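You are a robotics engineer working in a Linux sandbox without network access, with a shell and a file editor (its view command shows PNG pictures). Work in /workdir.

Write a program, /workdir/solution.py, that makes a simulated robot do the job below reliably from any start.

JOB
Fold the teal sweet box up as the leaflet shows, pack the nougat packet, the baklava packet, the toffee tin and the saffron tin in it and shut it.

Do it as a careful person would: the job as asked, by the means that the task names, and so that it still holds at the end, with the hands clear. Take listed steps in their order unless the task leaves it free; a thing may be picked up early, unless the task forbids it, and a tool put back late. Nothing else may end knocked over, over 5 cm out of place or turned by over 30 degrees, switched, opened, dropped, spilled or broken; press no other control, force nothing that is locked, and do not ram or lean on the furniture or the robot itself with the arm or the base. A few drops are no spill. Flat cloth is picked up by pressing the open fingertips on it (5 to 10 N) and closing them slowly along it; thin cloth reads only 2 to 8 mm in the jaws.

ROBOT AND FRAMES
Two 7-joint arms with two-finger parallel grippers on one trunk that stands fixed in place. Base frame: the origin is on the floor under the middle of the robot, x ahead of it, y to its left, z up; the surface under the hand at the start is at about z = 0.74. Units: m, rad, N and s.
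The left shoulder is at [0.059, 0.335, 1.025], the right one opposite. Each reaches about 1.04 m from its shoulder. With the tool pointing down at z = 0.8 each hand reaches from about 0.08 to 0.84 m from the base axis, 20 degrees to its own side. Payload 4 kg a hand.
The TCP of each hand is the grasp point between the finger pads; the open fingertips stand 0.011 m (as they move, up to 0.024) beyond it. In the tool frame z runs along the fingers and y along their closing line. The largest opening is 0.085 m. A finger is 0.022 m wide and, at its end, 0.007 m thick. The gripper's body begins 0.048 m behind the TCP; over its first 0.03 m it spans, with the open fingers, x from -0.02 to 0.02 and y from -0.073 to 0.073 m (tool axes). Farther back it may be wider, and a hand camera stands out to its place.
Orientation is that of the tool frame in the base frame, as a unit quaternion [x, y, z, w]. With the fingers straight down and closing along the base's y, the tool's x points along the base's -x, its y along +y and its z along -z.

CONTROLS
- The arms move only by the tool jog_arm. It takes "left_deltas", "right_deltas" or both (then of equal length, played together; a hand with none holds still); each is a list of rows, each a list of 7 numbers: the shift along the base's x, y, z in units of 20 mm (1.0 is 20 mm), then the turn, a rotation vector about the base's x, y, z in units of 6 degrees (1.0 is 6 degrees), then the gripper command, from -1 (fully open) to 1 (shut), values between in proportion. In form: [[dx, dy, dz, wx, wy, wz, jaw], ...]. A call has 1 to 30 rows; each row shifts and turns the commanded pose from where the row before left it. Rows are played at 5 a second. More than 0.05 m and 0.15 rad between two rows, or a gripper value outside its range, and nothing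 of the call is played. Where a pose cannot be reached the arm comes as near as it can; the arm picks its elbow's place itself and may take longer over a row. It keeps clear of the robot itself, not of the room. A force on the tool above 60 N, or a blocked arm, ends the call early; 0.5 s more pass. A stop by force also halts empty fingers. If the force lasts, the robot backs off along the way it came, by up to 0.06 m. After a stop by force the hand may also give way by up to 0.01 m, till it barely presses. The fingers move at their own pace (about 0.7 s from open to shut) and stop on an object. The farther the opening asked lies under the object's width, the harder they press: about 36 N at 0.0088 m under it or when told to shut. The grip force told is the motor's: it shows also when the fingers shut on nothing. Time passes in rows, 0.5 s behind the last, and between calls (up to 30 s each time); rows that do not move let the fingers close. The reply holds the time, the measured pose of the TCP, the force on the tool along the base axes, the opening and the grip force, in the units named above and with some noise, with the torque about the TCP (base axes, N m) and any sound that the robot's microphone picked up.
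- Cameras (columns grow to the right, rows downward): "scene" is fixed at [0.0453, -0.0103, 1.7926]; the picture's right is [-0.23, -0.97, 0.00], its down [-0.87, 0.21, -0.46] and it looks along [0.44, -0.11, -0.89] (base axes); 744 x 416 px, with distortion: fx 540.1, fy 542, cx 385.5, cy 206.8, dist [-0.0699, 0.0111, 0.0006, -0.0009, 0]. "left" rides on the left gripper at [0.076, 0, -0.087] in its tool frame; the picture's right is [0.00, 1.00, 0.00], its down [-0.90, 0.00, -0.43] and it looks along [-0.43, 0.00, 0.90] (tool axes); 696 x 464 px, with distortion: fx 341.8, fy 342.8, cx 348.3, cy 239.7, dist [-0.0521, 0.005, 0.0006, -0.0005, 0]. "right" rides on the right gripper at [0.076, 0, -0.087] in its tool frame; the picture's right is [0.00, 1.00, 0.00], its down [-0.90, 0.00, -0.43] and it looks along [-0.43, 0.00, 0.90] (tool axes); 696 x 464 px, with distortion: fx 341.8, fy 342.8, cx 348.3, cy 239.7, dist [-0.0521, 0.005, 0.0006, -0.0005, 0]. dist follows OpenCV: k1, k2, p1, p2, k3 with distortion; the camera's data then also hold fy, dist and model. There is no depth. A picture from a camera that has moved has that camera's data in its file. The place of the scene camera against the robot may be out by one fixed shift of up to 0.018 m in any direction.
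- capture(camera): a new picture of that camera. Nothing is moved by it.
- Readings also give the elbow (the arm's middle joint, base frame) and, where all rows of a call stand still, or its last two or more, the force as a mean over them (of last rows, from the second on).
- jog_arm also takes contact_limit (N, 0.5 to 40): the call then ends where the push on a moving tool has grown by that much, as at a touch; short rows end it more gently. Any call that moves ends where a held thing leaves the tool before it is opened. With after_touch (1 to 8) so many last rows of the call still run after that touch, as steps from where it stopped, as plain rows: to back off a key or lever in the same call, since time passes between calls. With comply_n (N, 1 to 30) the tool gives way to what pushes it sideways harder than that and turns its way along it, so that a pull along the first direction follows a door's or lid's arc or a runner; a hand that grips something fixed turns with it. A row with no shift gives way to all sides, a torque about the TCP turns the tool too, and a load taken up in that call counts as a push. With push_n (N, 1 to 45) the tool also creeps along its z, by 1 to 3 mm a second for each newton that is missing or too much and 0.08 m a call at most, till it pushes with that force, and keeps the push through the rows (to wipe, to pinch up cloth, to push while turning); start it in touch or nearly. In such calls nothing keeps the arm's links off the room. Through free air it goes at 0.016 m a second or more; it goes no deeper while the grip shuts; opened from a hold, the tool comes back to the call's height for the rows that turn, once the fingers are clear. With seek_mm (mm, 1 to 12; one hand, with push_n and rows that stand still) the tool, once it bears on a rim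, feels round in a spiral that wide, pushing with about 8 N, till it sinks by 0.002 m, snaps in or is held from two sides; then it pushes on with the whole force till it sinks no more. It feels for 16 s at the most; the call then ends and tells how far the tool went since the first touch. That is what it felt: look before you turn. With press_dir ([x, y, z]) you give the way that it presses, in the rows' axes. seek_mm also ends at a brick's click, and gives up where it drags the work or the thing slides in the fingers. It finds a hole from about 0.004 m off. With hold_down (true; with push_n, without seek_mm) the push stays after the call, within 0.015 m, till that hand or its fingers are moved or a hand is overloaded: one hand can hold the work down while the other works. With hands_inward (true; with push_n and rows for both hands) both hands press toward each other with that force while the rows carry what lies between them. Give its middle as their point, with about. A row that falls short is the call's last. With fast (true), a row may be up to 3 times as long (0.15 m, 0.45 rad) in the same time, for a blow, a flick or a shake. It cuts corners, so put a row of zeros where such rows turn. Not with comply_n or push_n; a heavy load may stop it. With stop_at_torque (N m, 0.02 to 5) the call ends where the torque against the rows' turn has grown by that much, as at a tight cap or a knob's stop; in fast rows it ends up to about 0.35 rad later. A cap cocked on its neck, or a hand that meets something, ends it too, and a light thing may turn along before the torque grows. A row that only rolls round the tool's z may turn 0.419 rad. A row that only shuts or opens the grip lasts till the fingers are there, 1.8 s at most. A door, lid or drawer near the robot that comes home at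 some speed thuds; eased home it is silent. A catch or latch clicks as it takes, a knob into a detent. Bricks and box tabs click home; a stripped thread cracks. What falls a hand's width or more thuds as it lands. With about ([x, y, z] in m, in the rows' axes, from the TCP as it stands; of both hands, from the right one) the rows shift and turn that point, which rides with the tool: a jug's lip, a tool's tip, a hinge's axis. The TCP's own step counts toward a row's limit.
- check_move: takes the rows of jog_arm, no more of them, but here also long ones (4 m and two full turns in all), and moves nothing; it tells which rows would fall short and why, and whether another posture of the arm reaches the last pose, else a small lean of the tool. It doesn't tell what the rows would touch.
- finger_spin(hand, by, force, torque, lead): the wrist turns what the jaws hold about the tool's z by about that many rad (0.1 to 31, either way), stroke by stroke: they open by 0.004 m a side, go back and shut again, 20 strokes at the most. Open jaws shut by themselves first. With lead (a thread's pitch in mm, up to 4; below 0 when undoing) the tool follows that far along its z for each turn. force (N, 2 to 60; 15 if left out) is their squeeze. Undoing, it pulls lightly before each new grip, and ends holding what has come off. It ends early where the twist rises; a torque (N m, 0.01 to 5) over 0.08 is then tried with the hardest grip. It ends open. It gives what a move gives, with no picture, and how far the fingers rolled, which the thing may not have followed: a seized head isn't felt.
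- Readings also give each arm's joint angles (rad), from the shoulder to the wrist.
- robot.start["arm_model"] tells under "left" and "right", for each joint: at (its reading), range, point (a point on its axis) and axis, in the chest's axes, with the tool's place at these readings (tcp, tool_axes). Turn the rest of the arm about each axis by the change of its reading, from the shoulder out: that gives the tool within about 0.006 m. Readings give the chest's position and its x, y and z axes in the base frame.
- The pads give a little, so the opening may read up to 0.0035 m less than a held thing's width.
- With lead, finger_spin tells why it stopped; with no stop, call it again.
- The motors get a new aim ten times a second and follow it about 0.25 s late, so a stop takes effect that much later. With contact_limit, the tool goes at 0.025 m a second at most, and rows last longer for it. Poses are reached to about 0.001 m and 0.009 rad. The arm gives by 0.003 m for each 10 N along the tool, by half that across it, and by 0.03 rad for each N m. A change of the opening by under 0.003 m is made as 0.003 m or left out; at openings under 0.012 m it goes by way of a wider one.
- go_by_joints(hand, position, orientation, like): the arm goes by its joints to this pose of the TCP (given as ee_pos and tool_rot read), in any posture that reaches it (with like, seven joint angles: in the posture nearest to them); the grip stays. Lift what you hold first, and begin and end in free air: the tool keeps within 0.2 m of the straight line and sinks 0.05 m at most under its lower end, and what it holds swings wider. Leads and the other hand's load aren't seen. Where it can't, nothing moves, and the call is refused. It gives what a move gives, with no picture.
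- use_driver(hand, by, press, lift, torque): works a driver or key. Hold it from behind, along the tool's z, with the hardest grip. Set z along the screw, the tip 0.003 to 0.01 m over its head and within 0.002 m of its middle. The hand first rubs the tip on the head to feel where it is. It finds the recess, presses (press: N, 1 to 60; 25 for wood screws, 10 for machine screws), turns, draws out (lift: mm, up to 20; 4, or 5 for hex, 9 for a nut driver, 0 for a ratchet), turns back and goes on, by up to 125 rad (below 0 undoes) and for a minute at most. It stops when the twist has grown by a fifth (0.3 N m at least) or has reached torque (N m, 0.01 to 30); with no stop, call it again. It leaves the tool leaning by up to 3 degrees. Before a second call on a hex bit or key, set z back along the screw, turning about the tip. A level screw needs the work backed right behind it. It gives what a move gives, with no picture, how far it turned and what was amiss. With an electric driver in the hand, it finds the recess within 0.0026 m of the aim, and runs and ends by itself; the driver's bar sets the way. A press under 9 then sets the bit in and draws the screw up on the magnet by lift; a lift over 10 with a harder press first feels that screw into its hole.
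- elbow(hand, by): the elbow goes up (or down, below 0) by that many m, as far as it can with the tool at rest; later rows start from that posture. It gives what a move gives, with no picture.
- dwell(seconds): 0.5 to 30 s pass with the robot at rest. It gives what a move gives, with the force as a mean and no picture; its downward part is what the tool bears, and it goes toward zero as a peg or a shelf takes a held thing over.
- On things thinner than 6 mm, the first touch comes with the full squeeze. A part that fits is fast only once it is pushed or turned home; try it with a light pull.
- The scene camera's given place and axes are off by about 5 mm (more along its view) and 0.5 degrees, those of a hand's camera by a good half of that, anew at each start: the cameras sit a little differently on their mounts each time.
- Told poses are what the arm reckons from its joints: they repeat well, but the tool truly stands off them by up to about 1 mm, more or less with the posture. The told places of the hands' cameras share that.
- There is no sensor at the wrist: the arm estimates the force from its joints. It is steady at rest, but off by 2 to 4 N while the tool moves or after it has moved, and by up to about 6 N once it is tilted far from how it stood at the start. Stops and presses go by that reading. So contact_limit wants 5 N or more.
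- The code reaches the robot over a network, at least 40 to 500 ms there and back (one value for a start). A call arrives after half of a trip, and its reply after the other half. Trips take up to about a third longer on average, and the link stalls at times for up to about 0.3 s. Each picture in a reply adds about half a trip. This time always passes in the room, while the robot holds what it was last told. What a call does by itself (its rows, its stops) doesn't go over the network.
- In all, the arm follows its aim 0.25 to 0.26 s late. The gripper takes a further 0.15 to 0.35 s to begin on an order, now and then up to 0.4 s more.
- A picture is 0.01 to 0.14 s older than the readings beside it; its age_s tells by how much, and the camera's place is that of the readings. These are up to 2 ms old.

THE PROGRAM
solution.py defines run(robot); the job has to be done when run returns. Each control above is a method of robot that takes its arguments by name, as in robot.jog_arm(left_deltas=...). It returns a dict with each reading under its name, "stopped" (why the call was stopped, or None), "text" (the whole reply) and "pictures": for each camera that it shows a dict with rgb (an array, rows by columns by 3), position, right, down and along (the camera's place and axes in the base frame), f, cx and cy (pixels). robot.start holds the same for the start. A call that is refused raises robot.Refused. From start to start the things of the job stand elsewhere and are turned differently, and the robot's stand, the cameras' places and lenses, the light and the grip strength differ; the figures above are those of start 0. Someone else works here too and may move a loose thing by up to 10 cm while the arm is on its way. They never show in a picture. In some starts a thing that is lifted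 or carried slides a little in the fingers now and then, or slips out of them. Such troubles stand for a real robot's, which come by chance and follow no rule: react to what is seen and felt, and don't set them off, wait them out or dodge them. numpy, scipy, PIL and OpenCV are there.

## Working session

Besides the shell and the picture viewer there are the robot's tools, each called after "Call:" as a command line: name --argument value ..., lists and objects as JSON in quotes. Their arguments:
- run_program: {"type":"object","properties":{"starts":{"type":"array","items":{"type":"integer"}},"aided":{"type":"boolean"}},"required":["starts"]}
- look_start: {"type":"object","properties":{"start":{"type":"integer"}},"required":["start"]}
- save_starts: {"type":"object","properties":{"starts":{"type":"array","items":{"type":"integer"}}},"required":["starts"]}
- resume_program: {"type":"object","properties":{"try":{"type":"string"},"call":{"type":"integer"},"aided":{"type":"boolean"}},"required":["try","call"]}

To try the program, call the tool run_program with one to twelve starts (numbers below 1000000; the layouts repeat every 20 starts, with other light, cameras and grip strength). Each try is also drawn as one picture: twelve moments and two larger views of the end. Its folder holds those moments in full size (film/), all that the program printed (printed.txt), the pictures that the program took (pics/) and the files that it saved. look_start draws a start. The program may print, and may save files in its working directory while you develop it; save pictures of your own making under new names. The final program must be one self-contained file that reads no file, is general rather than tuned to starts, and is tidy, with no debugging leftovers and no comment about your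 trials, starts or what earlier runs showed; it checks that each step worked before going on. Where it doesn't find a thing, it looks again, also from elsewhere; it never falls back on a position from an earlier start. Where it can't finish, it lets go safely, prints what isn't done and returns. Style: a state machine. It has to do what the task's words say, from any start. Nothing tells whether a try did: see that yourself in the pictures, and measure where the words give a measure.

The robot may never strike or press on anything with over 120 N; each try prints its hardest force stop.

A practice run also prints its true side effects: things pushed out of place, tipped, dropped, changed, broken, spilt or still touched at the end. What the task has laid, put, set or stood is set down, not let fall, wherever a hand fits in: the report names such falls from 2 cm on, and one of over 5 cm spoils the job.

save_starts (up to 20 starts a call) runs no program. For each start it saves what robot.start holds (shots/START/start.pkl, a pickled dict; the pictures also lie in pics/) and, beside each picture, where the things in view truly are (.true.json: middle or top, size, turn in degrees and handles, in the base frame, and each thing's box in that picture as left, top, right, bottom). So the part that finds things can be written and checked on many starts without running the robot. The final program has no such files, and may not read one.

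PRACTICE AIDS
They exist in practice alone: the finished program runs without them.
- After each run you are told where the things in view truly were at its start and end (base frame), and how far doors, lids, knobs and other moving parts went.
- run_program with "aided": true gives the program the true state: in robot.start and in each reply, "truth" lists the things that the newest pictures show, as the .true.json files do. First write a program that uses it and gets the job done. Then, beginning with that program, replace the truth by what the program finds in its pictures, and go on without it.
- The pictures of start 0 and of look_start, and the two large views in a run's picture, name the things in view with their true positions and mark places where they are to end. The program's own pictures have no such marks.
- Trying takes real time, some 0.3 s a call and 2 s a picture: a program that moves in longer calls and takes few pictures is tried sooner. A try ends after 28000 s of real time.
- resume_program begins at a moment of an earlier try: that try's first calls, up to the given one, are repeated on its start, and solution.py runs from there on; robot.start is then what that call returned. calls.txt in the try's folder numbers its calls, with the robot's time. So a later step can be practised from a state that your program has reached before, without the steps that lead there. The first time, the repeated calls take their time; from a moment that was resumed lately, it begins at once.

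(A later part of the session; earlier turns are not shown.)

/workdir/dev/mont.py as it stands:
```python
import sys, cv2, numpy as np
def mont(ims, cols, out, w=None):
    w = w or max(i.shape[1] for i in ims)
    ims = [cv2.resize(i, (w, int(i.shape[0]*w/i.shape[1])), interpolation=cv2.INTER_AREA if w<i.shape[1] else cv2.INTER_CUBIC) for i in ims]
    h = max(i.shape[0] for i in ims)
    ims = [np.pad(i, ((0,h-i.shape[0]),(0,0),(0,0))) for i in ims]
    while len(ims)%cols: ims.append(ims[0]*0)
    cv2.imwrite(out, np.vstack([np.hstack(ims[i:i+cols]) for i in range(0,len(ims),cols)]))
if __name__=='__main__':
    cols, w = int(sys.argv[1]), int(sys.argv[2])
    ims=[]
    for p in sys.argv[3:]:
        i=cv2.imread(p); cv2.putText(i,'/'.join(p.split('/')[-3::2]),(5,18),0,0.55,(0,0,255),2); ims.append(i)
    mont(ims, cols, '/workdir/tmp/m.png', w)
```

Call:
run_program --starts '[40,43,45,46,49,53]' --aided true

```text
start 40: the program ran to its end; ended at 467 s after 337 calls; force stops 0; side effects: none; picture: runs/035_start40/film.png
truly, at the start (base frame, m): teal sweet box middle [0.493, -0.027, 0.745], turned 178.0 degrees; nougat packet middle [0.588, 0.276, 0.754], turned -2.0 degrees; teal sweet box inside top [0.493, -0.029, 0.747], turned 178.0 degrees; baklava packet middle [0.361, -0.489, 0.753], turned -121.0 degrees; toffee tin middle [0.412, 0.365, 0.749], turned 15.0 degrees; saffron tin middle [0.612, -0.437, 0.753], turned -107.0 degrees; teal sweet box wall top middle [0.497, 0.116, 0.745], turned to -0.0 degrees (shut 90.0, open 0.0); teal sweet box inner wall middle [0.498, 0.143, 0.745], turned to 0.0 degrees (shut 90.0, open 0.0); teal sweet box front wall middle [0.496, 0.089, 0.745], turned to -0.0 degrees (shut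 90.0, open 0.0); teal sweet box left front ear middle [0.617, 0.086, 0.745], turned to -0.0 degrees (shut 90.0, open 0.0); teal sweet box lid middle [0.486, -0.253, 0.745], turned to 0.0 degrees (shut 90.0, open 0.0); teal sweet box right front ear middle [0.376, 0.094, 0.745], turned to -0.0 degrees (shut 90.0, open 0.0); teal sweet box left side middle [0.613, -0.031, 0.745], turned to 0.0 degrees (shut 90.0, open 0.0); teal sweet box back wall middle [0.489, -0.143, 0.745], turned to -0.0 degrees (shut 90.0, open 0.0); teal sweet box right lid wing middle [0.375, -0.253, 0.745], turned to 0.0 degrees (shut 90.0, open 0.0); teal sweet box lid flap middle [0.482, -0.359, 0.745], turned to 0.0 degrees (shut 90.0, open 0.0)
truly, at the end (base frame, m): teal sweet box middle [0.497, -0.03, 0.745], turned 179.0 degrees; nougat packet middle [0.532, -0.068, 0.757], turned 89.0 degrees; teal sweet box inside top [0.496, -0.031, 0.747], turned 179.0 degrees; baklava packet middle [0.361, -0.489, 0.753], turned -121.0 degrees; toffee tin middle [0.535, 0.013, 0.756], turned 8.0 degrees; saffron tin middle [0.612, -0.437, 0.753], turned -107.0 degrees; teal sweet box wall top middle [0.499, 0.059, 0.793], turned to 93.7 degrees (shut 90.0, open 0.0); teal sweet box inner wall middle [0.498, 0.055, 0.769], turned to 85.5 degrees (shut 90.0, open 0.0); teal sweet box front wall middle [0.499, 0.062, 0.77], turned to 89.4 degrees (shut 90.0, open 0.0); teal sweet box left side middle [0.593, -0.032, 0.77], turned to 89.6 degrees (shut 90.0, open 0.0); teal sweet box right front ear middle [0.431, 0.06, 0.77], turned to 89.6 degrees (shut 90.0, open 0.0); teal sweet box left back ear middle [0.564, -0.12, 0.77], turned to 89.6 degrees (shut 90.0, open 0.0); teal sweet box right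 side middle [0.4, -0.027, 0.77], turned to 89.6 degrees (shut 90.0, open 0.0); grey work mat middle [0.491, -0.087, 0.742], turned -92.0 degrees; teal sweet box lid flap middle [0.49, -0.312, 0.883], turned to 44.8 degrees (shut 90.0, open 0.0); teal sweet box right back ear middle [0.425, -0.116, 0.77], turned to 89.8 degrees (shut 90.0, open 0.0)
truly, parts that move: teal sweet box wall top turns from 90 (shut) to 0 (open) degrees: -0 at the start, -0 to 115.3 on the way, 93.7 at the end; teal sweet box inner wall turns from 90 (shut) to 0 (open) degrees: 0 at the start, 0 to 110.6 on the way, 85.5 at the end; teal sweet box front wall turns from 90 (shut) to 0 (open) degrees: -0 at the start, -0 to 90.6 on the way, 89.4 at the end; teal sweet box left front ear turns from 90 (shut) to 0 (open) degrees: -0 at the start, -0 to 170.9 on the way, 89.6 at the end; teal sweet box lid turns from 90 (shut) to 0 (open) degrees: 0 at the start, -6.7 to 9.7 on the way, -0.3 at the end; teal sweet box right front ear turns from 90 (shut) to 0 (open) degrees: -0 at the start, -0 to 168.2 on the way, 89.6 at the end; teal sweet box left side turns from 90 (shut) to 0 (open) degrees: 0 at the start, 0 to 90 on the way, 89.6 at the end; teal sweet box back wall turns from 90 (shut) to 0 (open) degrees: -0 at the start, -0.9 to 88.9 on the way, 32.6 at the end

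start 43: the program ran to its end; ended at 496 s after 395 calls; force stops 0; side effects: none; picture: runs/035_start43/film.png
truly, at the start (base frame, m): teal sweet box middle [0.461, 0.033, 0.745], turned 180.0 degrees; nougat packet middle [0.528, 0.402, 0.752], turned 55.0 degrees; teal sweet box inside top [0.461, 0.031, 0.747], turned 180.0 degrees; baklava packet middle [0.358, -0.402, 0.754], turned -55.0 degrees; toffee tin middle [0.428, 0.268, 0.753], turned 12.0 degrees; saffron tin middle [0.56, -0.407, 0.753], turned 102.0 degrees; teal sweet box lid middle [0.461, -0.193, 0.745], turned to 0.0 degrees (shut 90.0, open 0.0); teal sweet box left lid wing middle [0.571, -0.197, 0.745], turned to 0.0 degrees (shut 90.0, open 0.0); teal sweet box lid flap middle [0.46, -0.299, 0.745], turned to 0.0 degrees (shut 90.0, open 0.0); teal sweet box front wall middle [0.461, 0.149, 0.745], turned to -0.0 degrees (shut 90.0, open 0.0); teal sweet box wall top middle [0.461, 0.176, 0.745], turned to -0.0 degrees (shut 90.0, open 0.0); teal sweet box inner wall middle [0.461, 0.203, 0.745], turned to 0.0 degrees (shut 90.0, open 0.0); teal sweet box back wall middle [0.461, -0.083, 0.745], turned to -0.0 degrees (shut 90.0, open 0.0); teal sweet box right lid wing middle [0.35, -0.196, 0.745], turned to 0.0 degrees (shut 90.0, open 0.0); teal sweet box right front ear middle [0.341, 0.151, 0.745], turned to -0.0 degrees (shut 90.0, open 0.0); teal sweet box left back ear middle [0.581, -0.082, 0.745], turned to 0.0 degrees (shut 90.0, open 0.0)
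truly, at the end (base frame, m): teal sweet box middle [0.463, 0.033, 0.745], turned 180.0 degrees; nougat packet middle [0.499, -0.003, 0.757], turned 90.0 degrees; teal sweet box inside top [0.463, 0.032, 0.747], turned 180.0 degrees; baklava packet middle [0.428, 0.003, 0.757], turned -90.0 degrees; toffee tin middle [0.501, 0.076, 0.756], turned 11.0 degrees; saffron tin middle [0.426, 0.072, 0.756], turned 102.0 degrees; teal sweet box lid flap middle [0.463, -0.253, 0.877], turned to 45.8 degrees (shut 90.0, open 0.0); teal sweet box left lid wing middle [0.556, -0.168, 0.832], turned to 85.8 degrees (shut 90.0, open 0.0); teal sweet box lid middle [0.463, -0.174, 0.814], turned to -0.3 degrees (shut 90.0, open 0.0); teal sweet box wall top middle [0.463, 0.122, 0.793], turned to 90.8 degrees (shut 90.0, open 0.0); teal sweet box right lid wing middle [0.37, -0.167, 0.832], turned to 87.4 degrees (shut 90.0, open 0.0); teal sweet box front wall middle [0.463, 0.125, 0.77], turned to 89.4 degrees (shut 90.0, open 0.0); teal sweet box inner wall middle [0.463, 0.118, 0.77], turned to 88.3 degrees (shut 90.0, open 0.0); teal sweet box right front ear middle [0.396, 0.122, 0.77], turned to 89.6 degrees (shut 90.0, open 0.0); brass weight of 500 g middle [0.55, 0.75, 0.779], turned 90.0 degrees; teal sweet box left side middle [0.56, 0.033, 0.77], turned to 89.2 degrees (shut 90.0, open 0.0)
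truly, parts that move: teal sweet box lid turns from 90 (shut) to 0 (open) degrees: 0 at the start, -1 to 10.4 on the way, -0.3 at the end; teal sweet box left lid wing turns from 90 (shut) to 0 (open) degrees: 0 at the start, 0 to 85.8 on the way, 85.8 at the end; teal sweet box lid flap turns from 90 (shut) to 0 (open) degrees: 0 at the start, 0 to 45.9 on the way, 45.8 at the end; teal sweet box front wall turns from 90 (shut) to 0 (open) degrees: -0 at the start, -0 to 90.8 on the way, 89.4 at the end; teal sweet box wall top turns from 90 (shut) to 0 (open) degrees: -0 at the start, -0 to 92.1 on the way, 90.8 at the end; teal sweet box inner wall turns from 90 (shut) to 0 (open) degrees: 0 at the start, 0 to 119.5 on the way, 88.3 at the end; teal sweet box back wall turns from 90 (shut) to 0 (open) degrees: -0 at the start, -0.3 to 30.8 on the way, 30.8 at the end; teal sweet box right lid wing turns from 90 (shut) to 0 (open) degrees: 0 at the start, 0 to 90 on the way, 87.4 at the end

start 45: the program ran to its end; ended at 577 s after 413 calls; force stops 0; side effects: none; picture: runs/035_start45/film.png
truly, at the start (base frame, m): teal sweet box middle [0.649, 0.129, 0.745], turned 177.0 degrees; nougat packet middle [0.604, 0.545, 0.75], turned 36.0 degrees; teal sweet box inside top [0.649, 0.128, 0.747], turned 177.0 degrees; baklava packet middle [0.61, -0.377, 0.75], turned 9.0 degrees; toffee tin middle [0.731, 0.431, 0.753], turned 42.0 degrees; saffron tin middle [0.658, -0.282, 0.753], turned -64.0 degrees; teal sweet box right front ear middle [0.534, 0.252, 0.745], turned to -0.0 degrees (shut 90.0, open 0.0); teal sweet box right side middle [0.528, 0.135, 0.745], turned to 0.0 degrees (shut 90.0, open 0.0); teal sweet box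 right lid wing middle [0.528, -0.095, 0.745], turned to 0.0 degrees (shut 90.0, open 0.0); teal sweet box front wall middle [0.654, 0.245, 0.745], turned to -0.0 degrees (shut 90.0, open 0.0); teal sweet box wall top middle [0.655, 0.272, 0.745], turned to -0.0 degrees (shut 90.0, open 0.0); teal sweet box right back ear middle [0.523, 0.019, 0.745], turned to 0.0 degrees (shut 90.0, open 0.0); teal sweet box inner wall middle [0.656, 0.299, 0.745], turned to 0.0 degrees (shut 90.0, open 0.0); teal sweet box lid middle [0.639, -0.097, 0.745], turned to 0.0 degrees (shut 90.0, open 0.0); grey work mat middle [0.646, 0.07, 0.742], turned -93.0 degrees; teal sweet box back wall middle [0.644, 0.014, 0.745], turned to -0.0 degrees (shut 90.0, open 0.0)
truly, at the end (base frame, m): teal sweet box middle [0.649, 0.13, 0.745], turned 177.0 degrees; nougat packet middle [0.681, 0.089, 0.757], turned 87.0 degrees; teal sweet box inside top [0.649, 0.128, 0.747], turned 177.0 degrees; baklava packet middle [0.61, 0.101, 0.757], turned -93.0 degrees; toffee tin middle [0.688, 0.169, 0.756], turned 42.0 degrees; saffron tin middle [0.646, -0.283, 0.753], turned -59.0 degrees; teal sweet box lid flap middle [0.633, -0.156, 0.877], turned to 44.9 degrees (shut 90.0, open 0.0); teal sweet box wall top middle [0.654, 0.218, 0.793], turned to 93.4 degrees (shut 90.0, open 0.0); teal sweet box front wall middle [0.654, 0.222, 0.77], turned to 89.4 degrees (shut 90.0, open 0.0); teal sweet box inner wall middle [0.653, 0.215, 0.77], turned to 85.8 degrees (shut 90.0, open 0.0); teal sweet box lid middle [0.637, -0.077, 0.814], turned to -0.3 degrees (shut 90.0, open 0.0); teal sweet box left lid wing middle [0.731, -0.076, 0.832], turned to 85.7 degrees (shut 90.0, open 0.0); teal sweet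 box right lid wing middle [0.544, -0.065, 0.832], turned to 86.1 degrees (shut 90.0, open 0.0); teal sweet box right side middle [0.552, 0.135, 0.77], turned to 89.5 degrees (shut 90.0, open 0.0); teal sweet box left side middle [0.745, 0.125, 0.77], turned to 89.5 degrees (shut 90.0, open 0.0); teal sweet box back wall middle [0.642, 0.018, 0.758], turned to 30.8 degrees (shut 90.0, open 0.0)
truly, parts that move: teal sweet box right front ear turns from 90 (shut) to 0 (open) degrees: -0 at the start, -0 to 170.6 on the way, 89.6 at the end; teal sweet box right side turns from 90 (shut) to 0 (open) degrees: 0 at the start, 0 to 91 on the way, 89.5 at the end; teal sweet box right lid wing turns from 90 (shut) to 0 (open) degrees: 0 at the start, 0 to 89.5 on the way, 86.1 at the end; teal sweet box front wall turns from 90 (shut) to 0 (open) degrees: -0 at the start, -0 to 90.6 on the way, 89.4 at the end; teal sweet box wall top turns from 90 (shut) to 0 (open) degrees: -0 at the start, -0 to 114.8 on the way, 93.4 at the end; teal sweet box right back ear turns from 90 (shut) to 0 (open) degrees: 0 at the start, 0 to 172 on the way, 89.3 at the end; teal sweet box inner wall turns from 90 (shut) to 0 (open) degrees: 0 at the start, 0 to 110.5 on the way, 85.8 at the end; teal sweet box lid turns from 90 (shut) to 0 (open) degrees: 0 at the start, -1.1 to 10.2 on the way, -0.3 at the end

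start 46: the program ran to its end; ended at 464 s after 337 calls; force stops 0; side effects: none; picture: runs/035_start46/film.png
truly, at the start (base frame, m): teal sweet box middle [0.462, 0.139, 0.745], turned 179.0 degrees; nougat packet middle [0.45, 0.523, 0.75], turned 88.0 degrees; teal sweet box inside top [0.462, 0.137, 0.747], turned 179.0 degrees; baklava packet middle [0.594, -0.229, 0.754], turned -132.0 degrees; toffee tin middle [0.306, 0.348, 0.753], turned -168.0 degrees; saffron tin middle [0.296, -0.258, 0.753], turned -161.0 degrees; teal sweet box lid middle [0.458, -0.087, 0.745], turned to 0.0 degrees (shut 90.0, open 0.0); teal sweet box lid flap middle [0.456, -0.193, 0.745], turned to 0.0 degrees (shut 90.0, open 0.0); teal sweet box right lid wing middle [0.347, -0.089, 0.745], turned to 0.0 degrees (shut 90.0, open 0.0); teal sweet box left lid wing middle [0.569, -0.093, 0.745], turned to 0.0 degrees (shut 90.0, open 0.0); teal sweet box back wall middle [0.46, 0.023, 0.745], turned to -0.0 degrees (shut 90.0, open 0.0); teal sweet box right back ear middle [0.34, 0.026, 0.745], turned to 0.0 degrees (shut 90.0, open 0.0); teal sweet box left back ear middle [0.58, 0.021, 0.745], turned to 0.0 degrees (shut 90.0, open 0.0); teal sweet box inner wall middle [0.465, 0.309, 0.745], turned to 0.0 degrees (shut 90.0, open 0.0); grey work mat middle [0.461, 0.079, 0.742], turned -91.0 degrees; teal sweet box wall top middle [0.465, 0.282, 0.745], turned to -0.0 degrees (shut 90.0, open 0.0)
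truly, at the end (base frame, m): teal sweet box middle [0.464, 0.138, 0.745], turned 179.0 degrees; nougat packet middle [0.498, 0.094, 0.757], turned 89.0 degrees; teal sweet box inside top [0.464, 0.136, 0.747], turned 179.0 degrees; baklava packet middle [0.594, -0.228, 0.754], turned -132.0 degrees; toffee tin middle [0.306, 0.348, 0.753], turned -168.0 degrees; saffron tin middle [0.296, -0.258, 0.753], turned -161.0 degrees; teal sweet box lid flap middle [0.46, -0.149, 0.876], turned to 44.5 degrees (shut 90.0, open 0.0); teal sweet box left lid wing middle [0.554, -0.064, 0.832], turned to 86.1 degrees (shut 90.0, open 0.0); teal sweet box lid middle [0.461, -0.07, 0.814], turned to -0.3 degrees (shut 90.0, open 0.0); teal sweet box wall top middle [0.465, 0.226, 0.793], turned to 91.9 degrees (shut 90.0, open 0.0); teal sweet box right lid wing middle [0.368, -0.062, 0.832], turned to 86.4 degrees (shut 90.0, open 0.0); teal sweet box front wall middle [0.465, 0.23, 0.77], turned to 89.4 degrees (shut 90.0, open 0.0); teal sweet box inner wall middle [0.465, 0.223, 0.77], turned to 87.3 degrees (shut 90.0, open 0.0); brass weight of 500 g middle [0.55, 0.85, 0.779], turned 90.0 degrees; teal sweet box left side middle [0.561, 0.137, 0.77], turned to 89.3 degrees (shut 90.0, open 0.0)
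truly, parts that move: teal sweet box lid turns from 90 (shut) to 0 (open) degrees: 0 at the start, -3.5 to 10.1 on the way, -0.3 at the end; teal sweet box lid flap turns from 90 (shut) to 0 (open) degrees: 0 at the start, 0 to 44.5 on the way, 44.5 at the end; teal sweet box right lid wing turns from 90 (shut) to 0 (open) degrees: 0 at the start, 0 to 89.8 on the way, 86.4 at the end; teal sweet box left lid wing turns from 90 (shut) to 0 (open) degrees: 0 at the start, 0 to 86.1 on the way, 86.1 at the end; teal sweet box back wall turns from 90 (shut) to 0 (open) degrees: -0 at the start, -0.6 to 30.7 on the way, 30.7 at the end; teal sweet box right back ear turns from 90 (shut) to 0 (open) degrees: 0 at the start, 0 to 172 on the way, 89.6 at the end; teal sweet box left back ear turns from 90 (shut) to 0 (open) degrees: 0 at the start, 0 to 172 on the way, 89.5 at the end; teal sweet box inner wall turns from 90 (shut) to 0 (open) degrees: 0 at the start, 0 to 109.7 on the way, 87.3 at the end

start 49: the program ran to its end; ended at 487 s after 341 calls; force stops 4, the hardest at 93 N; side effects: sweet box flap is still touched; picture: runs/035_start49/film.png
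truly, at the start (base frame, m): teal sweet box middle [0.493, 0.194, 0.745], turned -177.0 degrees; nougat packet middle [0.433, 0.478, 0.754], turned -38.0 degrees; teal sweet box inside top [0.493, 0.192, 0.747], turned -177.0 degrees; baklava packet middle [0.391, -0.246, 0.754], turned -143.0 degrees; toffee tin middle [0.608, 0.481, 0.753], turned 85.0 degrees; saffron tin middle [0.585, -0.336, 0.749], turned -106.0 degrees; teal sweet box right lid wing middle [0.394, -0.041, 0.745], turned to 0.0 degrees (shut 90.0, open 0.0); teal sweet box right back ear middle [0.379, 0.073, 0.745], turned to 0.0 degrees (shut 90.0, open 0.0); teal sweet box lid middle [0.504, -0.032, 0.745], turned to 0.0 degrees (shut 90.0, open 0.0); teal sweet box back wall middle [0.499, 0.078, 0.745], turned to -0.0 degrees (shut 90.0, open 0.0); teal sweet box inner wall middle [0.485, 0.364, 0.745], turned to 0.0 degrees (shut 90.0, open 0.0); teal sweet box lid flap middle [0.509, -0.138, 0.745], turned to 0.0 degrees (shut 90.0, open 0.0); teal sweet box wall top middle [0.486, 0.337, 0.745], turned to -0.0 degrees (shut 90.0, open 0.0); grey work mat middle [0.496, 0.134, 0.742], turned -87.0 degrees; teal sweet box front wall middle [0.488, 0.309, 0.745], turned to -0.0 degrees (shut 90.0, open 0.0); teal sweet box right side middle [0.373, 0.188, 0.745], turned to 0.0 degrees (shut 90.0, open 0.0)
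truly, at the end (base frame, m): teal sweet box middle [0.527, 0.245, 0.745], turned -161.0 degrees; nougat packet middle [0.571, 0.224, 0.757], turned 109.0 degrees; baklava packet middle [0.505, 0.198, 0.757], turned 108.0 degrees; toffee tin middle [0.549, 0.295, 0.756], turned 100.0 degrees; saffron tin middle [0.477, 0.272, 0.756], turned -90.0 degrees; teal sweet box lid flap middle [0.53, 0.237, 0.948], turned to 19.3 degrees (shut 90.0, open 0.0); teal sweet box wall top middle [0.499, 0.329, 0.793], turned to 92.8 degrees (shut 90.0, open 0.0); teal sweet box lid middle [0.549, 0.18, 0.862], turned to 59.5 degrees (shut 90.0, open 0.0); teal sweet box front wall middle [0.497, 0.332, 0.77], turned to 89.4 degrees (shut 90.0, open 0.0); teal sweet box inner wall middle [0.5, 0.325, 0.77], turned to 86.3 degrees (shut 90.0, open 0.0); teal sweet box right lid wing middle [0.455, 0.166, 0.855], turned to 86.4 degrees (shut 90.0, open 0.0); teal sweet box left lid wing middle [0.632, 0.227, 0.855], turned to 86.3 degrees (shut 90.0, open 0.0); teal sweet box left side middle [0.618, 0.276, 0.77], turned to 90.2 degrees (shut 90.0, open 0.0); teal sweet box right side middle [0.436, 0.214, 0.77], turned to 90.2 degrees (shut 90.0, open 0.0); teal sweet box back wall middle [0.56, 0.148, 0.767], turned to 62.0 degrees (shut 90.0, open 0.0); teal sweet box right back ear middle [0.49, 0.139, 0.769], turned to 89.5 degrees (shut 90.0, open 0.0)
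truly, parts that move: teal sweet box right lid wing turns from 90 (shut) to 0 (open) degrees: 0 at the start, 0 to 89.7 on the way, 86.4 at the end; teal sweet box right back ear turns from 90 (shut) to 0 (open) degrees: 0 at the start, 0 to 172 on the way, 89.5 at the end; teal sweet box lid turns from 90 (shut) to 0 (open) degrees: 0 at the start, -1.3 to 90.7 on the way, 59.5 at the end; teal sweet box back wall turns from 90 (shut) to 0 (open) degrees: -0 at the start, -0.2 to 90.5 on the way, 62 at the end; teal sweet box inner wall turns from 90 (shut) to 0 (open) degrees: 0 at the start, 0 to 109.8 on the way, 86.3 at the end; teal sweet box lid flap turns from 90 (shut) to 0 (open) degrees: 0 at the start, -2.8 to 45.1 on the way, 19.3 at the end; teal sweet box wall top turns from 90 (shut) to 0 (open) degrees: -0 at the start, -0 to 117.7 on the way, 92.8 at the end; teal sweet box front wall turns from 90 (shut) to 0 (open) degrees: -0 at the start, -0 to 90.6 on the way, 89.4 at the end

start 53: the program ran to its end; ended at 762 s after 420 calls; force stops 0; side effects: gift saffron was dropped, not set down; saffron tin was let fall 9 cm into its place; picture: runs/035_start53/film.png
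truly, at the start (base frame, m): teal sweet box middle [0.633, 0.126, 0.745], turned -180.0 degrees; nougat packet middle [0.52, 0.397, 0.754], turned 27.0 degrees; teal sweet box inside top [0.633, 0.124, 0.747], turned -180.0 degrees; baklava packet middle [0.497, -0.254, 0.754], turned 56.0 degrees; toffee tin middle [0.681, 0.43, 0.753], turned 101.0 degrees; saffron tin middle [0.61, -0.3, 0.753], turned 15.0 degrees; teal sweet box right front ear middle [0.512, 0.243, 0.745], turned to -0.0 degrees (shut 90.0, open 0.0); teal sweet box right lid wing middle [0.524, -0.104, 0.745], turned to 0.0 degrees (shut 90.0, open 0.0); teal sweet box right side middle [0.512, 0.125, 0.745], turned to 0.0 degrees (shut 90.0, open 0.0); teal sweet box right back ear middle [0.513, 0.01, 0.745], turned to 0.0 degrees (shut 90.0, open 0.0); teal sweet box wall top middle [0.632, 0.269, 0.745], turned to -0.0 degrees (shut 90.0, open 0.0); teal sweet box inner wall middle [0.632, 0.296, 0.745], turned to 0.0 degrees (shut 90.0, open 0.0); teal sweet box front wall middle [0.632, 0.242, 0.745], turned to -0.0 degrees (shut 90.0, open 0.0); teal sweet box lid middle [0.635, -0.1, 0.745], turned to 0.0 degrees (shut 90.0, open 0.0); teal sweet box lid flap middle [0.636, -0.206, 0.745], turned to 0.0 degrees (shut 90.0, open 0.0); teal sweet box back wall middle [0.634, 0.01, 0.745], turned to -0.0 degrees (shut 90.0, open 0.0)
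truly, at the end (base frame, m): teal sweet box middle [0.639, 0.127, 0.745], turned -180.0 degrees; nougat packet middle [0.674, 0.091, 0.757], turned 90.0 degrees; teal sweet box inside top [0.639, 0.125, 0.747], turned -180.0 degrees; baklava packet middle [0.603, 0.093, 0.757], turned 90.0 degrees; toffee tin middle [0.676, 0.169, 0.756], turned 101.0 degrees; saffron tin middle [0.587, -0.293, 0.753], turned 11.0 degrees; teal sweet box lid flap middle [0.64, -0.159, 0.878], turned to 44.5 degrees (shut 90.0, open 0.0); teal sweet box right lid wing middle [0.546, -0.074, 0.832], turned to 86.2 degrees (shut 90.0, open 0.0); teal sweet box lid middle [0.639, -0.08, 0.815], turned to -0.3 degrees (shut 90.0, open 0.0); teal sweet box left lid wing middle [0.733, -0.073, 0.832], turned to 85.5 degrees (shut 90.0, open 0.0); teal sweet box wall top middle [0.638, 0.216, 0.793], turned to 91.6 degrees (shut 90.0, open 0.0); teal sweet box front wall middle [0.638, 0.219, 0.77], turned to 89.4 degrees (shut 90.0, open 0.0); teal sweet box inner wall middle [0.638, 0.212, 0.77], turned to 87.5 degrees (shut 90.0, open 0.0); teal sweet box back wall middle [0.639, 0.015, 0.758], turned to 31.2 degrees (shut 90.0, open 0.0); teal sweet box right back ear middle [0.569, 0.039, 0.77], turned to 90.5 degrees (shut 90.0, open 0.0); teal sweet box left back ear middle [0.709, 0.039, 0.77], turned to 90.2 degrees (shut 90.0, open 0.0)
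truly, parts that move: teal sweet box right front ear turns from 90 (shut) to 0 (open) degrees: -0 at the start, -0 to 169.7 on the way, 89.6 at the end; teal sweet box right lid wing turns from 90 (shut) to 0 (open) degrees: 0 at the start, 0 to 89.6 on the way, 86.2 at the end; teal sweet box right side turns from 90 (shut) to 0 (open) degrees: 0 at the start, 0 to 91.2 on the way, 89.3 at the end; teal sweet box right back ear turns from 90 (shut) to 0 (open) degrees: 0 at the start, 0 to 172 on the way, 90.5 at the end; teal sweet box wall top turns from 90 (shut) to 0 (open) degrees: -0 at the start, -0 to 117.7 on the way, 91.6 at the end; teal sweet box inner wall turns from 90 (shut) to 0 (open) degrees: 0 at the start, 0 to 108.9 on the way, 87.5 at the end; teal sweet box front wall turns from 90 (shut) to 0 (open) degrees: -0 at the start, -0 to 90.6 on the way, 89.4 at the end; teal sweet box lid turns from 90 (shut) to 0 (open) degrees: 0 at the start, -1 to 10.2 on the way, -0.3 at the end
```

```bash
cd /workdir/dev; python3 sm.py 035 | cut -c1-150 | awk '{k=$0; gsub(/[-0-9.,]+/,"",k); if (/^##/) delete c; if (c[k]++<2) print}'
```

```text
## 035_start40
    lock 91 STOP stopped in row 3 (left hand): the held thing left the tool
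    lock 94 NOTE heard: click, click
    FIND 197 tof False true -94,391,5 y15.0 t0
    pack 208 STOP stopped in row 8 (left hand): the held thing left the tool
    pack 209 Setback in packing the sweets: stopped in row 8 (left hand): the held thing left the tool
    FIND 232 tof False e-8,-3,0 f-0.01 m0.06 true 37,42,12 y8.0 t0
    pack 230 Setback in packing the sweets: the toffee tin isn't seen in the box
    FIND 240 tof True *e5,0,0 f0.45 m0.48 true 37,42,12 y8.0 t0
    FIND 243 tof False e-4,-2,0 f0.08 m0.10 true 37,42,12 y8.0 t0
    pack 241 Setback in packing the sweets: the toffee tin isn't seen in the box
    pack 260 Setback in packing the sweets: the toffee tin isn't seen
    pack 290 Setback in packing the sweets: the toffee tin isn't seen
    pack 334 Not done: packing the sweets, shutting the lid
    END ns=90 Fs=89 Ffe=89 nfe=90 wt=94 iw=85 fw=89 nbe=90 Fbe=90 nw=87 Fw=86 fl=45 bw=33 l=0
## 035_start43
    lock 97 NOTE heard: click, click
    FIND 178 nou True *e5,7,0 f0.23 m0.14 e-111,-499,-46 f0.06 m0.06 e-11,-490,-73 f0.06 m0.06 true 64,367,8 y55.0 t3
    FIND 194 nou False e48,-27,80 f0.16 m0.05 true 36,-37,13 y90.0 t0
    pack 192 Setback in packing the sweets: the nougat packet isn't seen in the box
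    pack 240 STOP stopped in row 1 (right hand): the force on the tool changed by as much as was asked; the commanded pose now l
    FIND 265 saf False e-13,-10,0 f0.12 m0.22 true -38,37,12 y102.0 t0
    pack 263 Setback in packing the sweets: the saffron tin isn't seen in the box
    FIND 273 saf False e-20,16,0 f0.09 m0.17 true -37,38,12 y102.0 t0
    pack 282 Setback in packing the sweets: the saffron tin isn't seen
    pack 297 Setback in packing the sweets: the saffron tin isn't seen in the box
    pack 316 Setback in packing the sweets: the saffron tin isn't seen
    pack 392 Not done: packing the sweets, shutting the lid
    END ns=90 Fs=90 Ffe=90 nfe=90 wt=92 iw=88 fw=89 nbe=90 Fbe=89 nw=87 Fw=86 fl=46 l=0 bw=31
## 035_start45
    near_side LOOK 14 ok=True q[176, 189] cpu0.13 at 647,129,747,-2 err -1.7,-0.6,3.6,0.1
    far_side LOOK 33 ok=True q[126, 212, 126, 212] cpu0.82 at 654,130,744,-3 err 4.2,-0.7,0.2,-1.1 Fs:68/61
    lock 91 STOP stopped in row 3 (left hand): the held thing left the tool
    lock 94 NOTE heard: click, click
    FIND 177 nou False true -65,409,6 y36.0 t0
    FIND 186 nou True *e-9,-5,-1 f0.43 m0.28 true -67,411,6 y36.0 t0
    FIND 244 saf True *e0,5,0 f0.40 m0.72 true 34,-412,9 y-64.0 t0
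    pack 248 NOTE heard: thud
    pack 248 STOP stopped in row 7 (right hand): the held thing left the tool
    pack 249 Setback in packing the sweets: stopped in row 7 (right hand): the held thing left the tool
    FIND 259 saf True *e-2,5,0 f0.39 m0.72 true 34,-414,9 y-59.0 t0
    pack 263 NOTE right hand out of reach, approached as far as the arm can: row 15 (row 15: joint 4 at its end (1 is at the shoulder); short by 0.042
    pack 264 Setback in packing the sweets: a pose is out of reach
    pack 283 NOTE right hand out of reach, approached as far as the arm can: row 15 (row 15: joint 4 at its end (1 is at the shoulder); short by 0.042
    pack 284 Setback in packing the sweets: a pose is out of reach
    pack 286 STOP stopped in row 1 (right hand): the force on the tool changed by as much as was asked; the commanded pose now l
    pack 326 STOP stopped in row 1 (right hand): the force on the tool changed by as much as was asked; the commanded pose now l
    pack 410 Not done: packing the sweets, shutting the lid
    END ns=89 Fs=90 Ffe=90 nfe=90 wt=93 iw=86 fw=89 nbe=89 Fbe=88 nw=86 Fw=86 fl=45 bw=31 l=0
## 035_start46
    lock 95 NOTE heard: click, click
    FIND 176 nou True *e10,-19,70 f0.23 m0.09 e81,-474,-50 f0.09 m0.09 e-51,-512,37 f0.07 m0.07 true -18,383,6 y88.0 t0
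    FIND 184 nou True *e0,5,0 f0.48 m0.05 true -18,383,6 y88.0 t0
    pack 190 STOP stopped in row 1 (left hand): the force on the tool changed by as much as was asked; the commanded pose now li
    FIND 195 nou False true 36,-41,13 y89.0 t0
    pack 193 Setback in packing the sweets: the nougat packet isn't seen in the box
    FIND 203 nou True e-124,31,1 f0.17 m0.07 *e54,0,-1 f0.23 m0.04 true 36,-43,13 y89.0 t0
    FIND 209 nou True *e-1,5,1 f0.43 m0.08 true 36,-43,13 y89.0 t0
    FIND 222 nou False true 35,-43,13 y89.0 t0
    pack 220 Setback in packing the sweets: the nougat packet isn't seen in the box
    FIND 230 nou False e-119,11,13 f0.06 m0.04 true 35,-44,13 y89.0 t0
    FIND 234 nou True *e-275,509,1 f0.33 m0.07 e54,-12,-3 f0.23 m0.05 true 35,-43,13 y89.0 t0
    pack 236 Setback in packing the sweets: the nougat packet isn't where it was seen
    FIND 244 nou False e53,-8,-6 f0.25 m0.04 true 36,-45,13 y89.0 t0
    FIND 248 nou False e-276,509,1 f0.32 m0.07 e53,-11,-2 f0.21 m0.05 true 35,-44,13 y89.0 t0
    FIND 252 nou True *e-278,168,1 f0.23 m0.06 e53,-8,-3 f0.25 m0.05 true 36,-44,13 y89.0 t0
    pack 254 Setback in packing the sweets: the nougat packet isn't where it was seen
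    FIND 267 nou False e-277,515,1 f0.30 m0.07 e55,-8,-2 f0.25 m0.05 true 35,-44,13 y89.0 t0
    pack 272 Setback in packing the sweets: the nougat packet isn't seen
    pack 330 Setback in packing the sweets: the nougat packet isn't seen
    pack 334 Not done: packing the sweets, shutting the lid
    END ns=90 Fs=90 Ffe=90 nfe=90 wt=91 iw=88 fw=90 nbe=90 Fbe=90 nw=86 Fw=86 fl=44 l=0 bw=31
## 035_start49
    front_ears LOOK 39 ok=True q[270, 300] cpu0.10 at 495,193,744,2 err 0.4,-1.8,0.4,-0.2 Ffe:67/85
    front_ears 36 Setback in folding the front ears in: the far front ear didn't stay folded
    front_ears LOOK 43 ok=True q[365, 396] cpu0.10 at 495,193,744,2 err 0.3,-2.0,0.4,-0.1 Ffe:68/85
    lock 103 NOTE heard: click, click
    FIND 226 bak True e-8,-8,-1 f0.17 m0.11 e-150,-19,53 f0.16 m0.07 *e-82,215,56 f0.25 m0.04 true -120,-432,10 y-143.0 t0
    FIND 229 bak False true -120,-432,10 y-143.0 t0
    pack 228 Setback in packing the sweets: the baklava packet isn't where it was seen
    FIND 236 bak False e-12,-10,3 f0.18 m0.11 e-174,963,55 f0.19 m0.06 true -121,-432,10 y-143.0 t0
    FIND 260 saf False true 72,-529,5 y-106.0 t0
    FIND 269 saf True *e-1,-5,0 f0.37 m0.71 true 70,-529,5 y-106.0 t0
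    shut LOOK 297 ok=True q[274, 400] cpu0.28 at 496,192,744,2 err -0.9,0.2,0.4,0.0 bw:47/48 l:49/49 fl:65/18
    shut 293 Setback in shutting the lid: the lid didn't stay shut
    shut LOOK 301 ok=True q[278, 402] cpu0.31 at 496,192,744,2 err -1.0,0.2,0.4,0.1 bw:47/48 l:49/49 fl:65/18
    shut LOOK 305 ok=True q[288, 430] cpu0.32 at 496,193,744,2 err -0.6,0.8,0.4,0.1 fl:65/18
    shut 306 STOP stopped in row 10 (right hand): the force on the tool passed its limit at 87 N (the readings are from after th
    shut 307 Setback in shutting the lid: stopped in row 10 (right hand): the force on the tool passed its limit at 87 N (the readings are from after 
    shut LOOK 315 ok=True q[295, 427] cpu0.29 at 504,203,744,6 err -0.4,0.2,0.4,-0.2 fl:59/19
    shut 316 STOP stopped in row 10 (right hand): the force on the tool passed its limit at 84 N (the readings are from after th
    shut 317 Setback in shutting the lid: stopped in row 10 (right hand): the force on the tool passed its limit at 84 N (the readings are from after 
    shut 338 Not done: shutting the lid
    END ns=91 Fs=89 Ffe=90 nfe=90 wt=93 iw=86 fw=89 nbe=90 Fbe=89 nw=86 Fw=86 fl=18 l=60 bw=62
## 035_start53
    lock 95 NOTE heard: click, click
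    pack 187 STOP stopped in row 1 (left hand): the force on the tool changed by as much as was asked; the commanded pose now li
    pack 243 NOTE heard: thud
    pack 243 STOP stopped in row 6 (right hand): the held thing left the tool
    pack 244 Setback in packing the sweets: stopped in row 6 (right hand): the held thing left the tool
    FIND 251 saf False e-2,1,0 f0.16 m0.61 true -62,-420,8 y3.0 t0
    FIND 255 saf False e0,-1,0 f0.19 m0.57 true -61,-420,8 y3.0 t0
    pack 266 NOTE right hand out of reach, approached as far as the arm can: row 15 (row 15: joint 4 at its end (1 is at the shoulder); short by 0.009
    pack 267 Setback in packing the sweets: a pose is out of reach
    pack 269 STOP stopped in row 1 (right hand): the force on the tool changed by as much as was asked; the commanded pose now l
    pack 286 NOTE right hand out of reach, approached as far as the arm can: row 15 (row 15: joint 4 at its end (1 is at the shoulder); short by 0.011
    pack 287 Setback in packing the sweets: a pose is out of reach
    pack 289 STOP stopped in row 1 (right hand): the force on the tool changed by as much as was asked; the commanded pose now l
    pack 350 NOTE right hand out of reach, approached as far as the arm can: row 15 (row 15: joint 4 at its end (1 is at the shoulder); short by 0.01 
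    pack 390 NOTE right hand out of reach, approached as far as the arm can: row 15 (row 15: joint 4 at its end (1 is at the shoulder); short by 0.01 
    pack 417 Not done: packing the sweets, shutting the lid
    END ns=89 Fs=88 Ffe=90 nfe=90 wt=92 iw=89 fw=89 nbe=91 Fbe=90 nw=86 Fw=86 fl=44 bw=31 l=0
```

```bash
cd /workdir/runs; sed -n '/== pack call 22[0-9]/,$p' 035_start53/log.txt | grep -v "^  LOOK" | cut -c1-170 | head -75; echo; grep -c . 035_start53/printed.txt; sed -n '/^ 205 /,/^ 231 /p' 035_start40/log.txt | grep -v "^  LOOK" | cut -c1-170
```

```text
0
 205 t321 pick_up l -96,395,44 d0,0,0 F3,0,2 g80.0/0 
  FIND 206 tof True *e0,4,0 f0.48 m0.29 true -95,392,5 y15.0 t0
 207 t325 pick_up l -96,395,-2 d-1,0,0 F4,-1,0 g51.5/16 
 208 t326 pick_up l -96,395,30 d0,0,0 F1,0,4 g51.5/17 
   STOP stopped in row 8 (left hand): the held thing left the tool; the commanded pose is now the measured one
 209 t328 travel l -38,239,79 d0,0,0 F1,0,2 g47.6/0 
Setback in packing the sweets: stopped in row 8 (left hand): the held thing left the tool; the commanded pose is now the measured one
 210 t331 back_off l -38,239,170 d0,0,1 F2,1,1 g47.6/0 r -40,-439,250 d0,0,0 F-1,-1,0 
== pack call 213 t331
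  FIND 216 tof True *e1,1,0 f0.46 m0.94 true -64,311,9 y7.0 t0
 217 t336 travel l -63,313,99 d0,1,0 F1,2,2 g80.7/0 
 218 t337 pick_up l -62,311,98 d0,-1,0 F1,1,2 g80.7/0 
  FIND 219 tof True *e1,0,0 f0.50 m0.24 true -64,311,9 y7.0 t0
 220 t339 pick_up l -62,311,43 d1,0,-1 F0,1,1 g80.7/0 
  FIND 221 tof True *e1,0,0 f0.53 m0.35 true -64,311,9 y7.0 t0
 222 t343 pick_up l -63,311,-2 d0,-1,0 F1,0,1 g51.1/16 
 223 t344 pick_up l -62,311,30 d0,0,0 F1,1,0 g51.1/16 
 224 t347 travel l 38,40,67 d1,-1,0 F3,0,2 g51.1/16 
 227 t350 set_down l 37,42,16 d0,1,0 F1,1,0 g51.1/16 
 228 t351 set_down l 37,41,1 d0,0,0 F1,2,1 g51.1/16 
 229 t353 set_down l 36,42,2 d-1,1,0 F0,2,2 g59.7/0 
 230 t354 set_down l 36,42,110 d-1,1,0 F2,2,1 g59.7/0 
  FIND 232 tof False e-8,-3,0 f-0.01 m0.06 true 37,42,12 y8.0 t0
Setback in packing the sweets: the toffee tin isn't seen in the box
 233 t357 back_off l 37,43,200 d0,1,1 F0,2,1 g59.7/0 r -40,-439,250 d0,0,0 F-1,-2,0 
== pack call 236 t357
 237 t361 travel l 0,231,151 d0,1,1 F1,-1,0 
  FIND 240 tof True *e5,0,0 f0.45 m0.48 true 37,42,12 y8.0 t0
 241 t366 travel l 42,42,109 d0,-1,-1 F1,0,2 g60.1/0 
  FIND 243 tof False e-4,-2,0 f0.08 m0.10 true 37,42,12 y8.0 t0
Setback in packing the sweets: the toffee tin isn't seen in the box
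 244 t369 back_off l 42,42,200 d1,1,1 F3,1,1 g60.1/0 r -40,-439,250 d0,0,0 F-1,-2,1 
== pack call 247 t369
 248 t373 travel l 0,231,150 d0,1,0 F2,-1,2 
  FIND 251 tof False e5,0,0 f0.45 m0.48 true 37,42,12 y8.0 t0
 252 t378 travel l -40,330,250 d0,0,0 F2,-1,3 r -40,-440,250 d0,0,0 F-1,-1,0 
  FIND 255 tof False e1,-2,0 f0.32 m0.46 true 36,43,12 y8.0 t0
 256 t382 travel l -150,389,250 d0,-1,0 F1,0,1 r -150,-499,251 d0,1,1 F-1,-1,1 
  FIND 259 tof False e6,0,0 f0.40 m0.50 true 37,43,12 y8.0 t0
 260 t387 travel l 90,371,251 d0,1,1 F2,0,2 r 89,-480,250 d-1,0,0 F-1,0,-1 
  FIND 263 tof False e1,-2,0 f0.29 m0.48 true 36,43,12 y8.0 t0
Setback in packing the sweets: the toffee tin isn't seen
 264 t391 back_off l 88,371,251 d0,0,0 F2,0,2 r 90,-479,250 d0,0,0 F-1,0,-1 
== pack call 267 t391
  FIND 270 tof True *e1,-2,0 f0.30 m0.47 true 36,43,12 y8.0 t0
 271 t398 travel l 37,40,109 d0,-1,-1 F2,-1,1 g60.5/0 
  FIND 273 tof False e-16,8,0 f0.10 m0.09 true 36,43,12 y8.0 t0
Setback in packing the sweets: the toffee tin isn't seen in the box
 274 t401 back_off l 38,41,200 d1,1,1 F1,0,1 g60.5/0 r 90,-480,250 d0,0,0 F-2,-1,0 
== pack call 277 t401
 278 t405 travel l 0,230,150 d0,0,0 F3,-2,-1 
  FIND 281 tof False e5,0,0 f0.45 m0.48 true 37,42,12 y8.0 t0
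 282 t410 travel l -39,330,251 d1,0,1 F4,2,1 r -40,-441,250 d0,-1,0 F-1,0,-1 
  FIND 285 tof False e1,-2,0 f0.31 m0.45 true 36,43,12 y8.0 t0
 286 t414 travel l -150,389,249 d0,-1,-1 F2,0,2 r -150,-499,250 d0,1,0 F0,-1,0 
  FIND 289 tof False e5,0,0 f0.43 m0.50 true 37,43,12 y8.0 t0
 290 t418 travel l 89,369,250 d-1,-1,0 F1,1,3 r 91,-480,250 d1,0,0 F-1,0,0 
  FIND 293 tof False e1,-2,0 f0.29 m0.47 true 36,43,12 y8.0 t0
Setback in packing the sweets: the toffee tin isn't seen
 294 t422 back_off l 88,371,250 d0,1,0 F2,1,3 r 91,-480,250 d0,0,0 F-1,0,0 
== pack call 297 t422
  FIND 300 tof True *e1,-2,0 f0.30 m0.47 true 36,43,12 y8.0 t0
 301 t429 travel l 37,41,110 d0,0,0 F3,0,3 g60.5/0 
  FIND 303 tof False e-15,8,0 f0.09 m0.08 true 36,43,12 y8.0 t0
Setback in packing the sweets: the toffee tin isn't seen in the box
 304 t433 back_off l 37,41,199 d0,1,-1 F1,1,0 g60.5/0 r 92,-480,250 d0,0,0 F-1,-1,-1 
== pack call 307 t433
 308 t438 travel l 0,231,150 d0,1,0 F2,-3,1 
  FIND 311 tof False e5,0,0 f0.44 m0.49 true 37,42,12 y8.0 t0
 312 t443 travel l -41,331,251 d-1,1,1 F3,-1,1 r -40,-439,250 d0,1,0 F0,-1,0 
  FIND 315 tof False e2,-3,0 f0.31 m0.47 true 36,43,12 y8.0 t0
 316 t447 travel l -150,390,250 d0,0,0 F2,0,3 r -150,-500,250 d0,0,0 F-1,-1,0 
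  FIND 319 tof False e5,0,0 f0.41 m0.51 true 37,43,12 y8.0 t0
 320 t451 travel l 90,369,250 d0,-1,0 F3,0,1 r 90,-480,250 d0,0,0 F-1,-1,0 
  FIND 323 tof False e1,-2,0 f0.29 m0.47 true 36,43,12 y8.0 t0
Setback in packing the sweets: the toffee tin isn't seen
 324 t455 back_off l 88,370,250 d0,0,0 F2,0,1 r 90,-479,250 d0,0,0 F-1,-1,0 
== pack call 327 t455
  FIND 330 tof True *e1,-2,0 f0.28 m0.48 true 36,43,12 y8.0 t0
 331 t462 travel l 37,41,109 d-1,1,-1 F2,0,2 g60.1/0 
  FIND 333 tof False e-16,8,0 f0.10 m0.08 true 36,43,12 y8.0 t0
Setback in packing the sweets: the toffee tin isn't seen in the box
 334 t466 back_off l 37,41,199 d0,0,0 F3,0,2 g60.1/0 r 90,-479,250 d0,0,0 F-1,0,1 
Not done: packing the sweets, shutting the lid
```

```bash
cd /workdir/runs; sed -n '/^ 238 /,/^ 273 /p' 035_start53/log.txt | grep -v "^  LOOK" | cut -c1-130; echo; grep -h "saf.*true" 035_start53/log.txt | awk '{print $2,$(NF-2),$(NF-1),$NF}' | uniq -f1 | tr '\n' ';'; echo; sed -n '/^ 246 /,/^ 268 /p' 035_start45/log.txt | grep -v "^  LOOK" | cut -c1-130; cd ../dev; python3 mont.py 3 520 ../runs/035_start40/pics/{231_left,232_scene,225_scene,226_left}.png ../runs/035_start46/pics/194_left.png ../runs/035_start43/pics/264_right.png
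```

```text
 238 t430 pick_up r -30,-428,99 d0,0,1 F0,-1,-2 g80.7/0 
  FIND 239 saf True *e0,2,0 f0.40 m0.70 true -30,-427,8 y15.0 t0
 240 t433 pick_up r -31,-425,44 d0,1,1 F1,0,-1 g80.7/0 
  FIND 241 saf True *e1,1,0 f0.40 m0.69 true -30,-427,8 y15.0 t0
 242 t437 pick_up r -30,-425,-1 d1,0,0 F-2,-1,-2 g51.6/19 
 243 t438 pick_up r -30,-425,31 d0,0,1 F-2,-1,-1 g51.6/19 
   NOTE heard: thud
   STOP stopped in row 6 (right hand): the held thing left the tool; the commanded pose is now the measured one
 244 t440 travel r -30,-423,180 d0,0,0 F0,-1,-1 g48.9/0 
Setback in packing the sweets: stopped in row 6 (right hand): the held thing left the tool; the commanded pose is now the measured
 245 t442 back_off l 1,230,200 d0,0,0 F1,-1,0 r -30,-423,200 d0,0,0 F-1,-1,-4 g48.9/0 
== pack call 248 t442
  FIND 251 saf False e-2,1,0 f0.16 m0.61 true -62,-420,8 y3.0 t0
 252 t452 travel l -40,330,250 d0,0,0 F0,-1,-1 r -40,-440,250 d0,0,0 F-1,2,-3 
  FIND 255 saf False e0,-1,0 f0.19 m0.57 true -61,-420,8 y3.0 t0
 256 t458 travel l -150,390,250 d0,0,0 F1,-1,0 r -150,-500,250 d0,0,0 F2,-2,-2 
  FIND 259 saf True *e0,-1,0 f0.34 m0.44 true -62,-420,8 y3.0 t0
 260 t465 travel r -62,-422,99 d0,-1,1 F-2,-2,-2 g80.4/0 
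 261 t466 pick_up r -62,-420,98 d0,0,0 F-2,-2,0 g80.4/0 
  FIND 262 saf True *e0,1,0 f0.34 m0.68 true -62,-420,8 y3.0 t0
 263 t468 pick_up r -62,-418,43 d0,1,0 F-1,1,0 g80.4/0 
  FIND 264 saf True *e0,1,0 f0.38 m0.71 true -62,-420,8 y3.0 t0
 265 t472 pick_up r -62,-418,-1 d0,1,0 F-1,-1,-1 g51.9/18 
 266 t474 pick_up r -63,-418,30 d0,0,0 F-2,-1,-2 g51.9/18 
   NOTE right hand out of reach, approached as far as the arm can: row 15 (row 15: joint 4 at its end (1 is at the shoulder); shor
 267 t478 travel r -40,-11,180 d0,0,0 F1,-2,-1 g51.9/19 
Setback in packing the sweets: a pose is out of reach
 268 t483 travel r -64,-418,19 d-1,0,0 F-1,-3,0 g51.9/18 
 269 t484 set_down r -62,-419,10 d1,0,0 F1,-1,0 g51.9/18 
   STOP stopped in row 1 (right hand): the force on the tool changed by as much as was asked; the commanded pose now l
 270 t486 set_down r -61,-420,-1 d0,0,0 F-1,-1,-1 g51.9/18 
 271 t488 set_down r -62,-418,-1 d0,1,0 F-1,-1,0 g59.7/0 
 272 t491 set_down r -62,-419,109 d-1,0,-1 F-1,-1,0 g59.7/0 
 273 t493 back_off l -148,390,250 d0,0,0 F1,0,1 r -63,-418,198 d0,1,-1 F-1,-2,-1 g59.7/0 

49 -29,-425,8 y15.0 t0;144 -30,-426,8 y15.0 t0;236 -30,-427,8 y15.0 t0;251 -62,-420,8 y3.0 t0;255 -61,-420,8 y3.0 t0;259 -62,-420,8 y3.0 t0;279 -61,-421,8 y3.0 t0;299 -59,-420,8 y3.0 t0;319 -60,-419,8 y3.0 t0;323 -58,-419,8 y3.0 t0;343 -58,-420,8 y4.0 t0;363 -56,-419,8 y4.0 t0;383 -55,-420,8 y9.0 t0;403 -54,-420,8 y11.0 t0;[ WARN:0@0.039] global loadsave.cpp:275 findDecoder imread_('../runs/035_start40/pics/231_left.png'): can't open/read file: check file path/integrity
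[ WARN:0@0.070] global loadsave.cpp:275 findDecoder imread_('../runs/035_start40/pics/225_scene.png'): can't open/read file: check file path/integrity
[ WARN:0@0.099] global loadsave.cpp:275 findDecoder imread_('../runs/035_start46/pics/194_left.png'): can't open/read file: check file path/integrity
[ WARN:0@0.100] global loadsave.cpp:275 findDecoder imread_('../runs/035_start43/pics/264_right.png'): can't open/read file: check file path/integrity
Traceback (most recent call last):
  File "/workdir/dev/mont.py", line 14, in <module>
    mont(ims, cols, '/workdir/tmp/m.png', w)
    ~~~~^^^^^^^^^^^^^^^^^^^^^^^^^^^^^^^^^^^^
  File "/workdir/dev/mont.py", line 4, in mont
    ims = [cv2.resize(i, (w, int(i.shape[0]*w/i.shape[1])), interpolation=cv2.INTER_AREA if w<i.shape[1] else cv2.INTER_CUBIC) for i in ims]
                                 ^^^^^^^
AttributeError: 'NoneType' object has no attribute 'shape'
```

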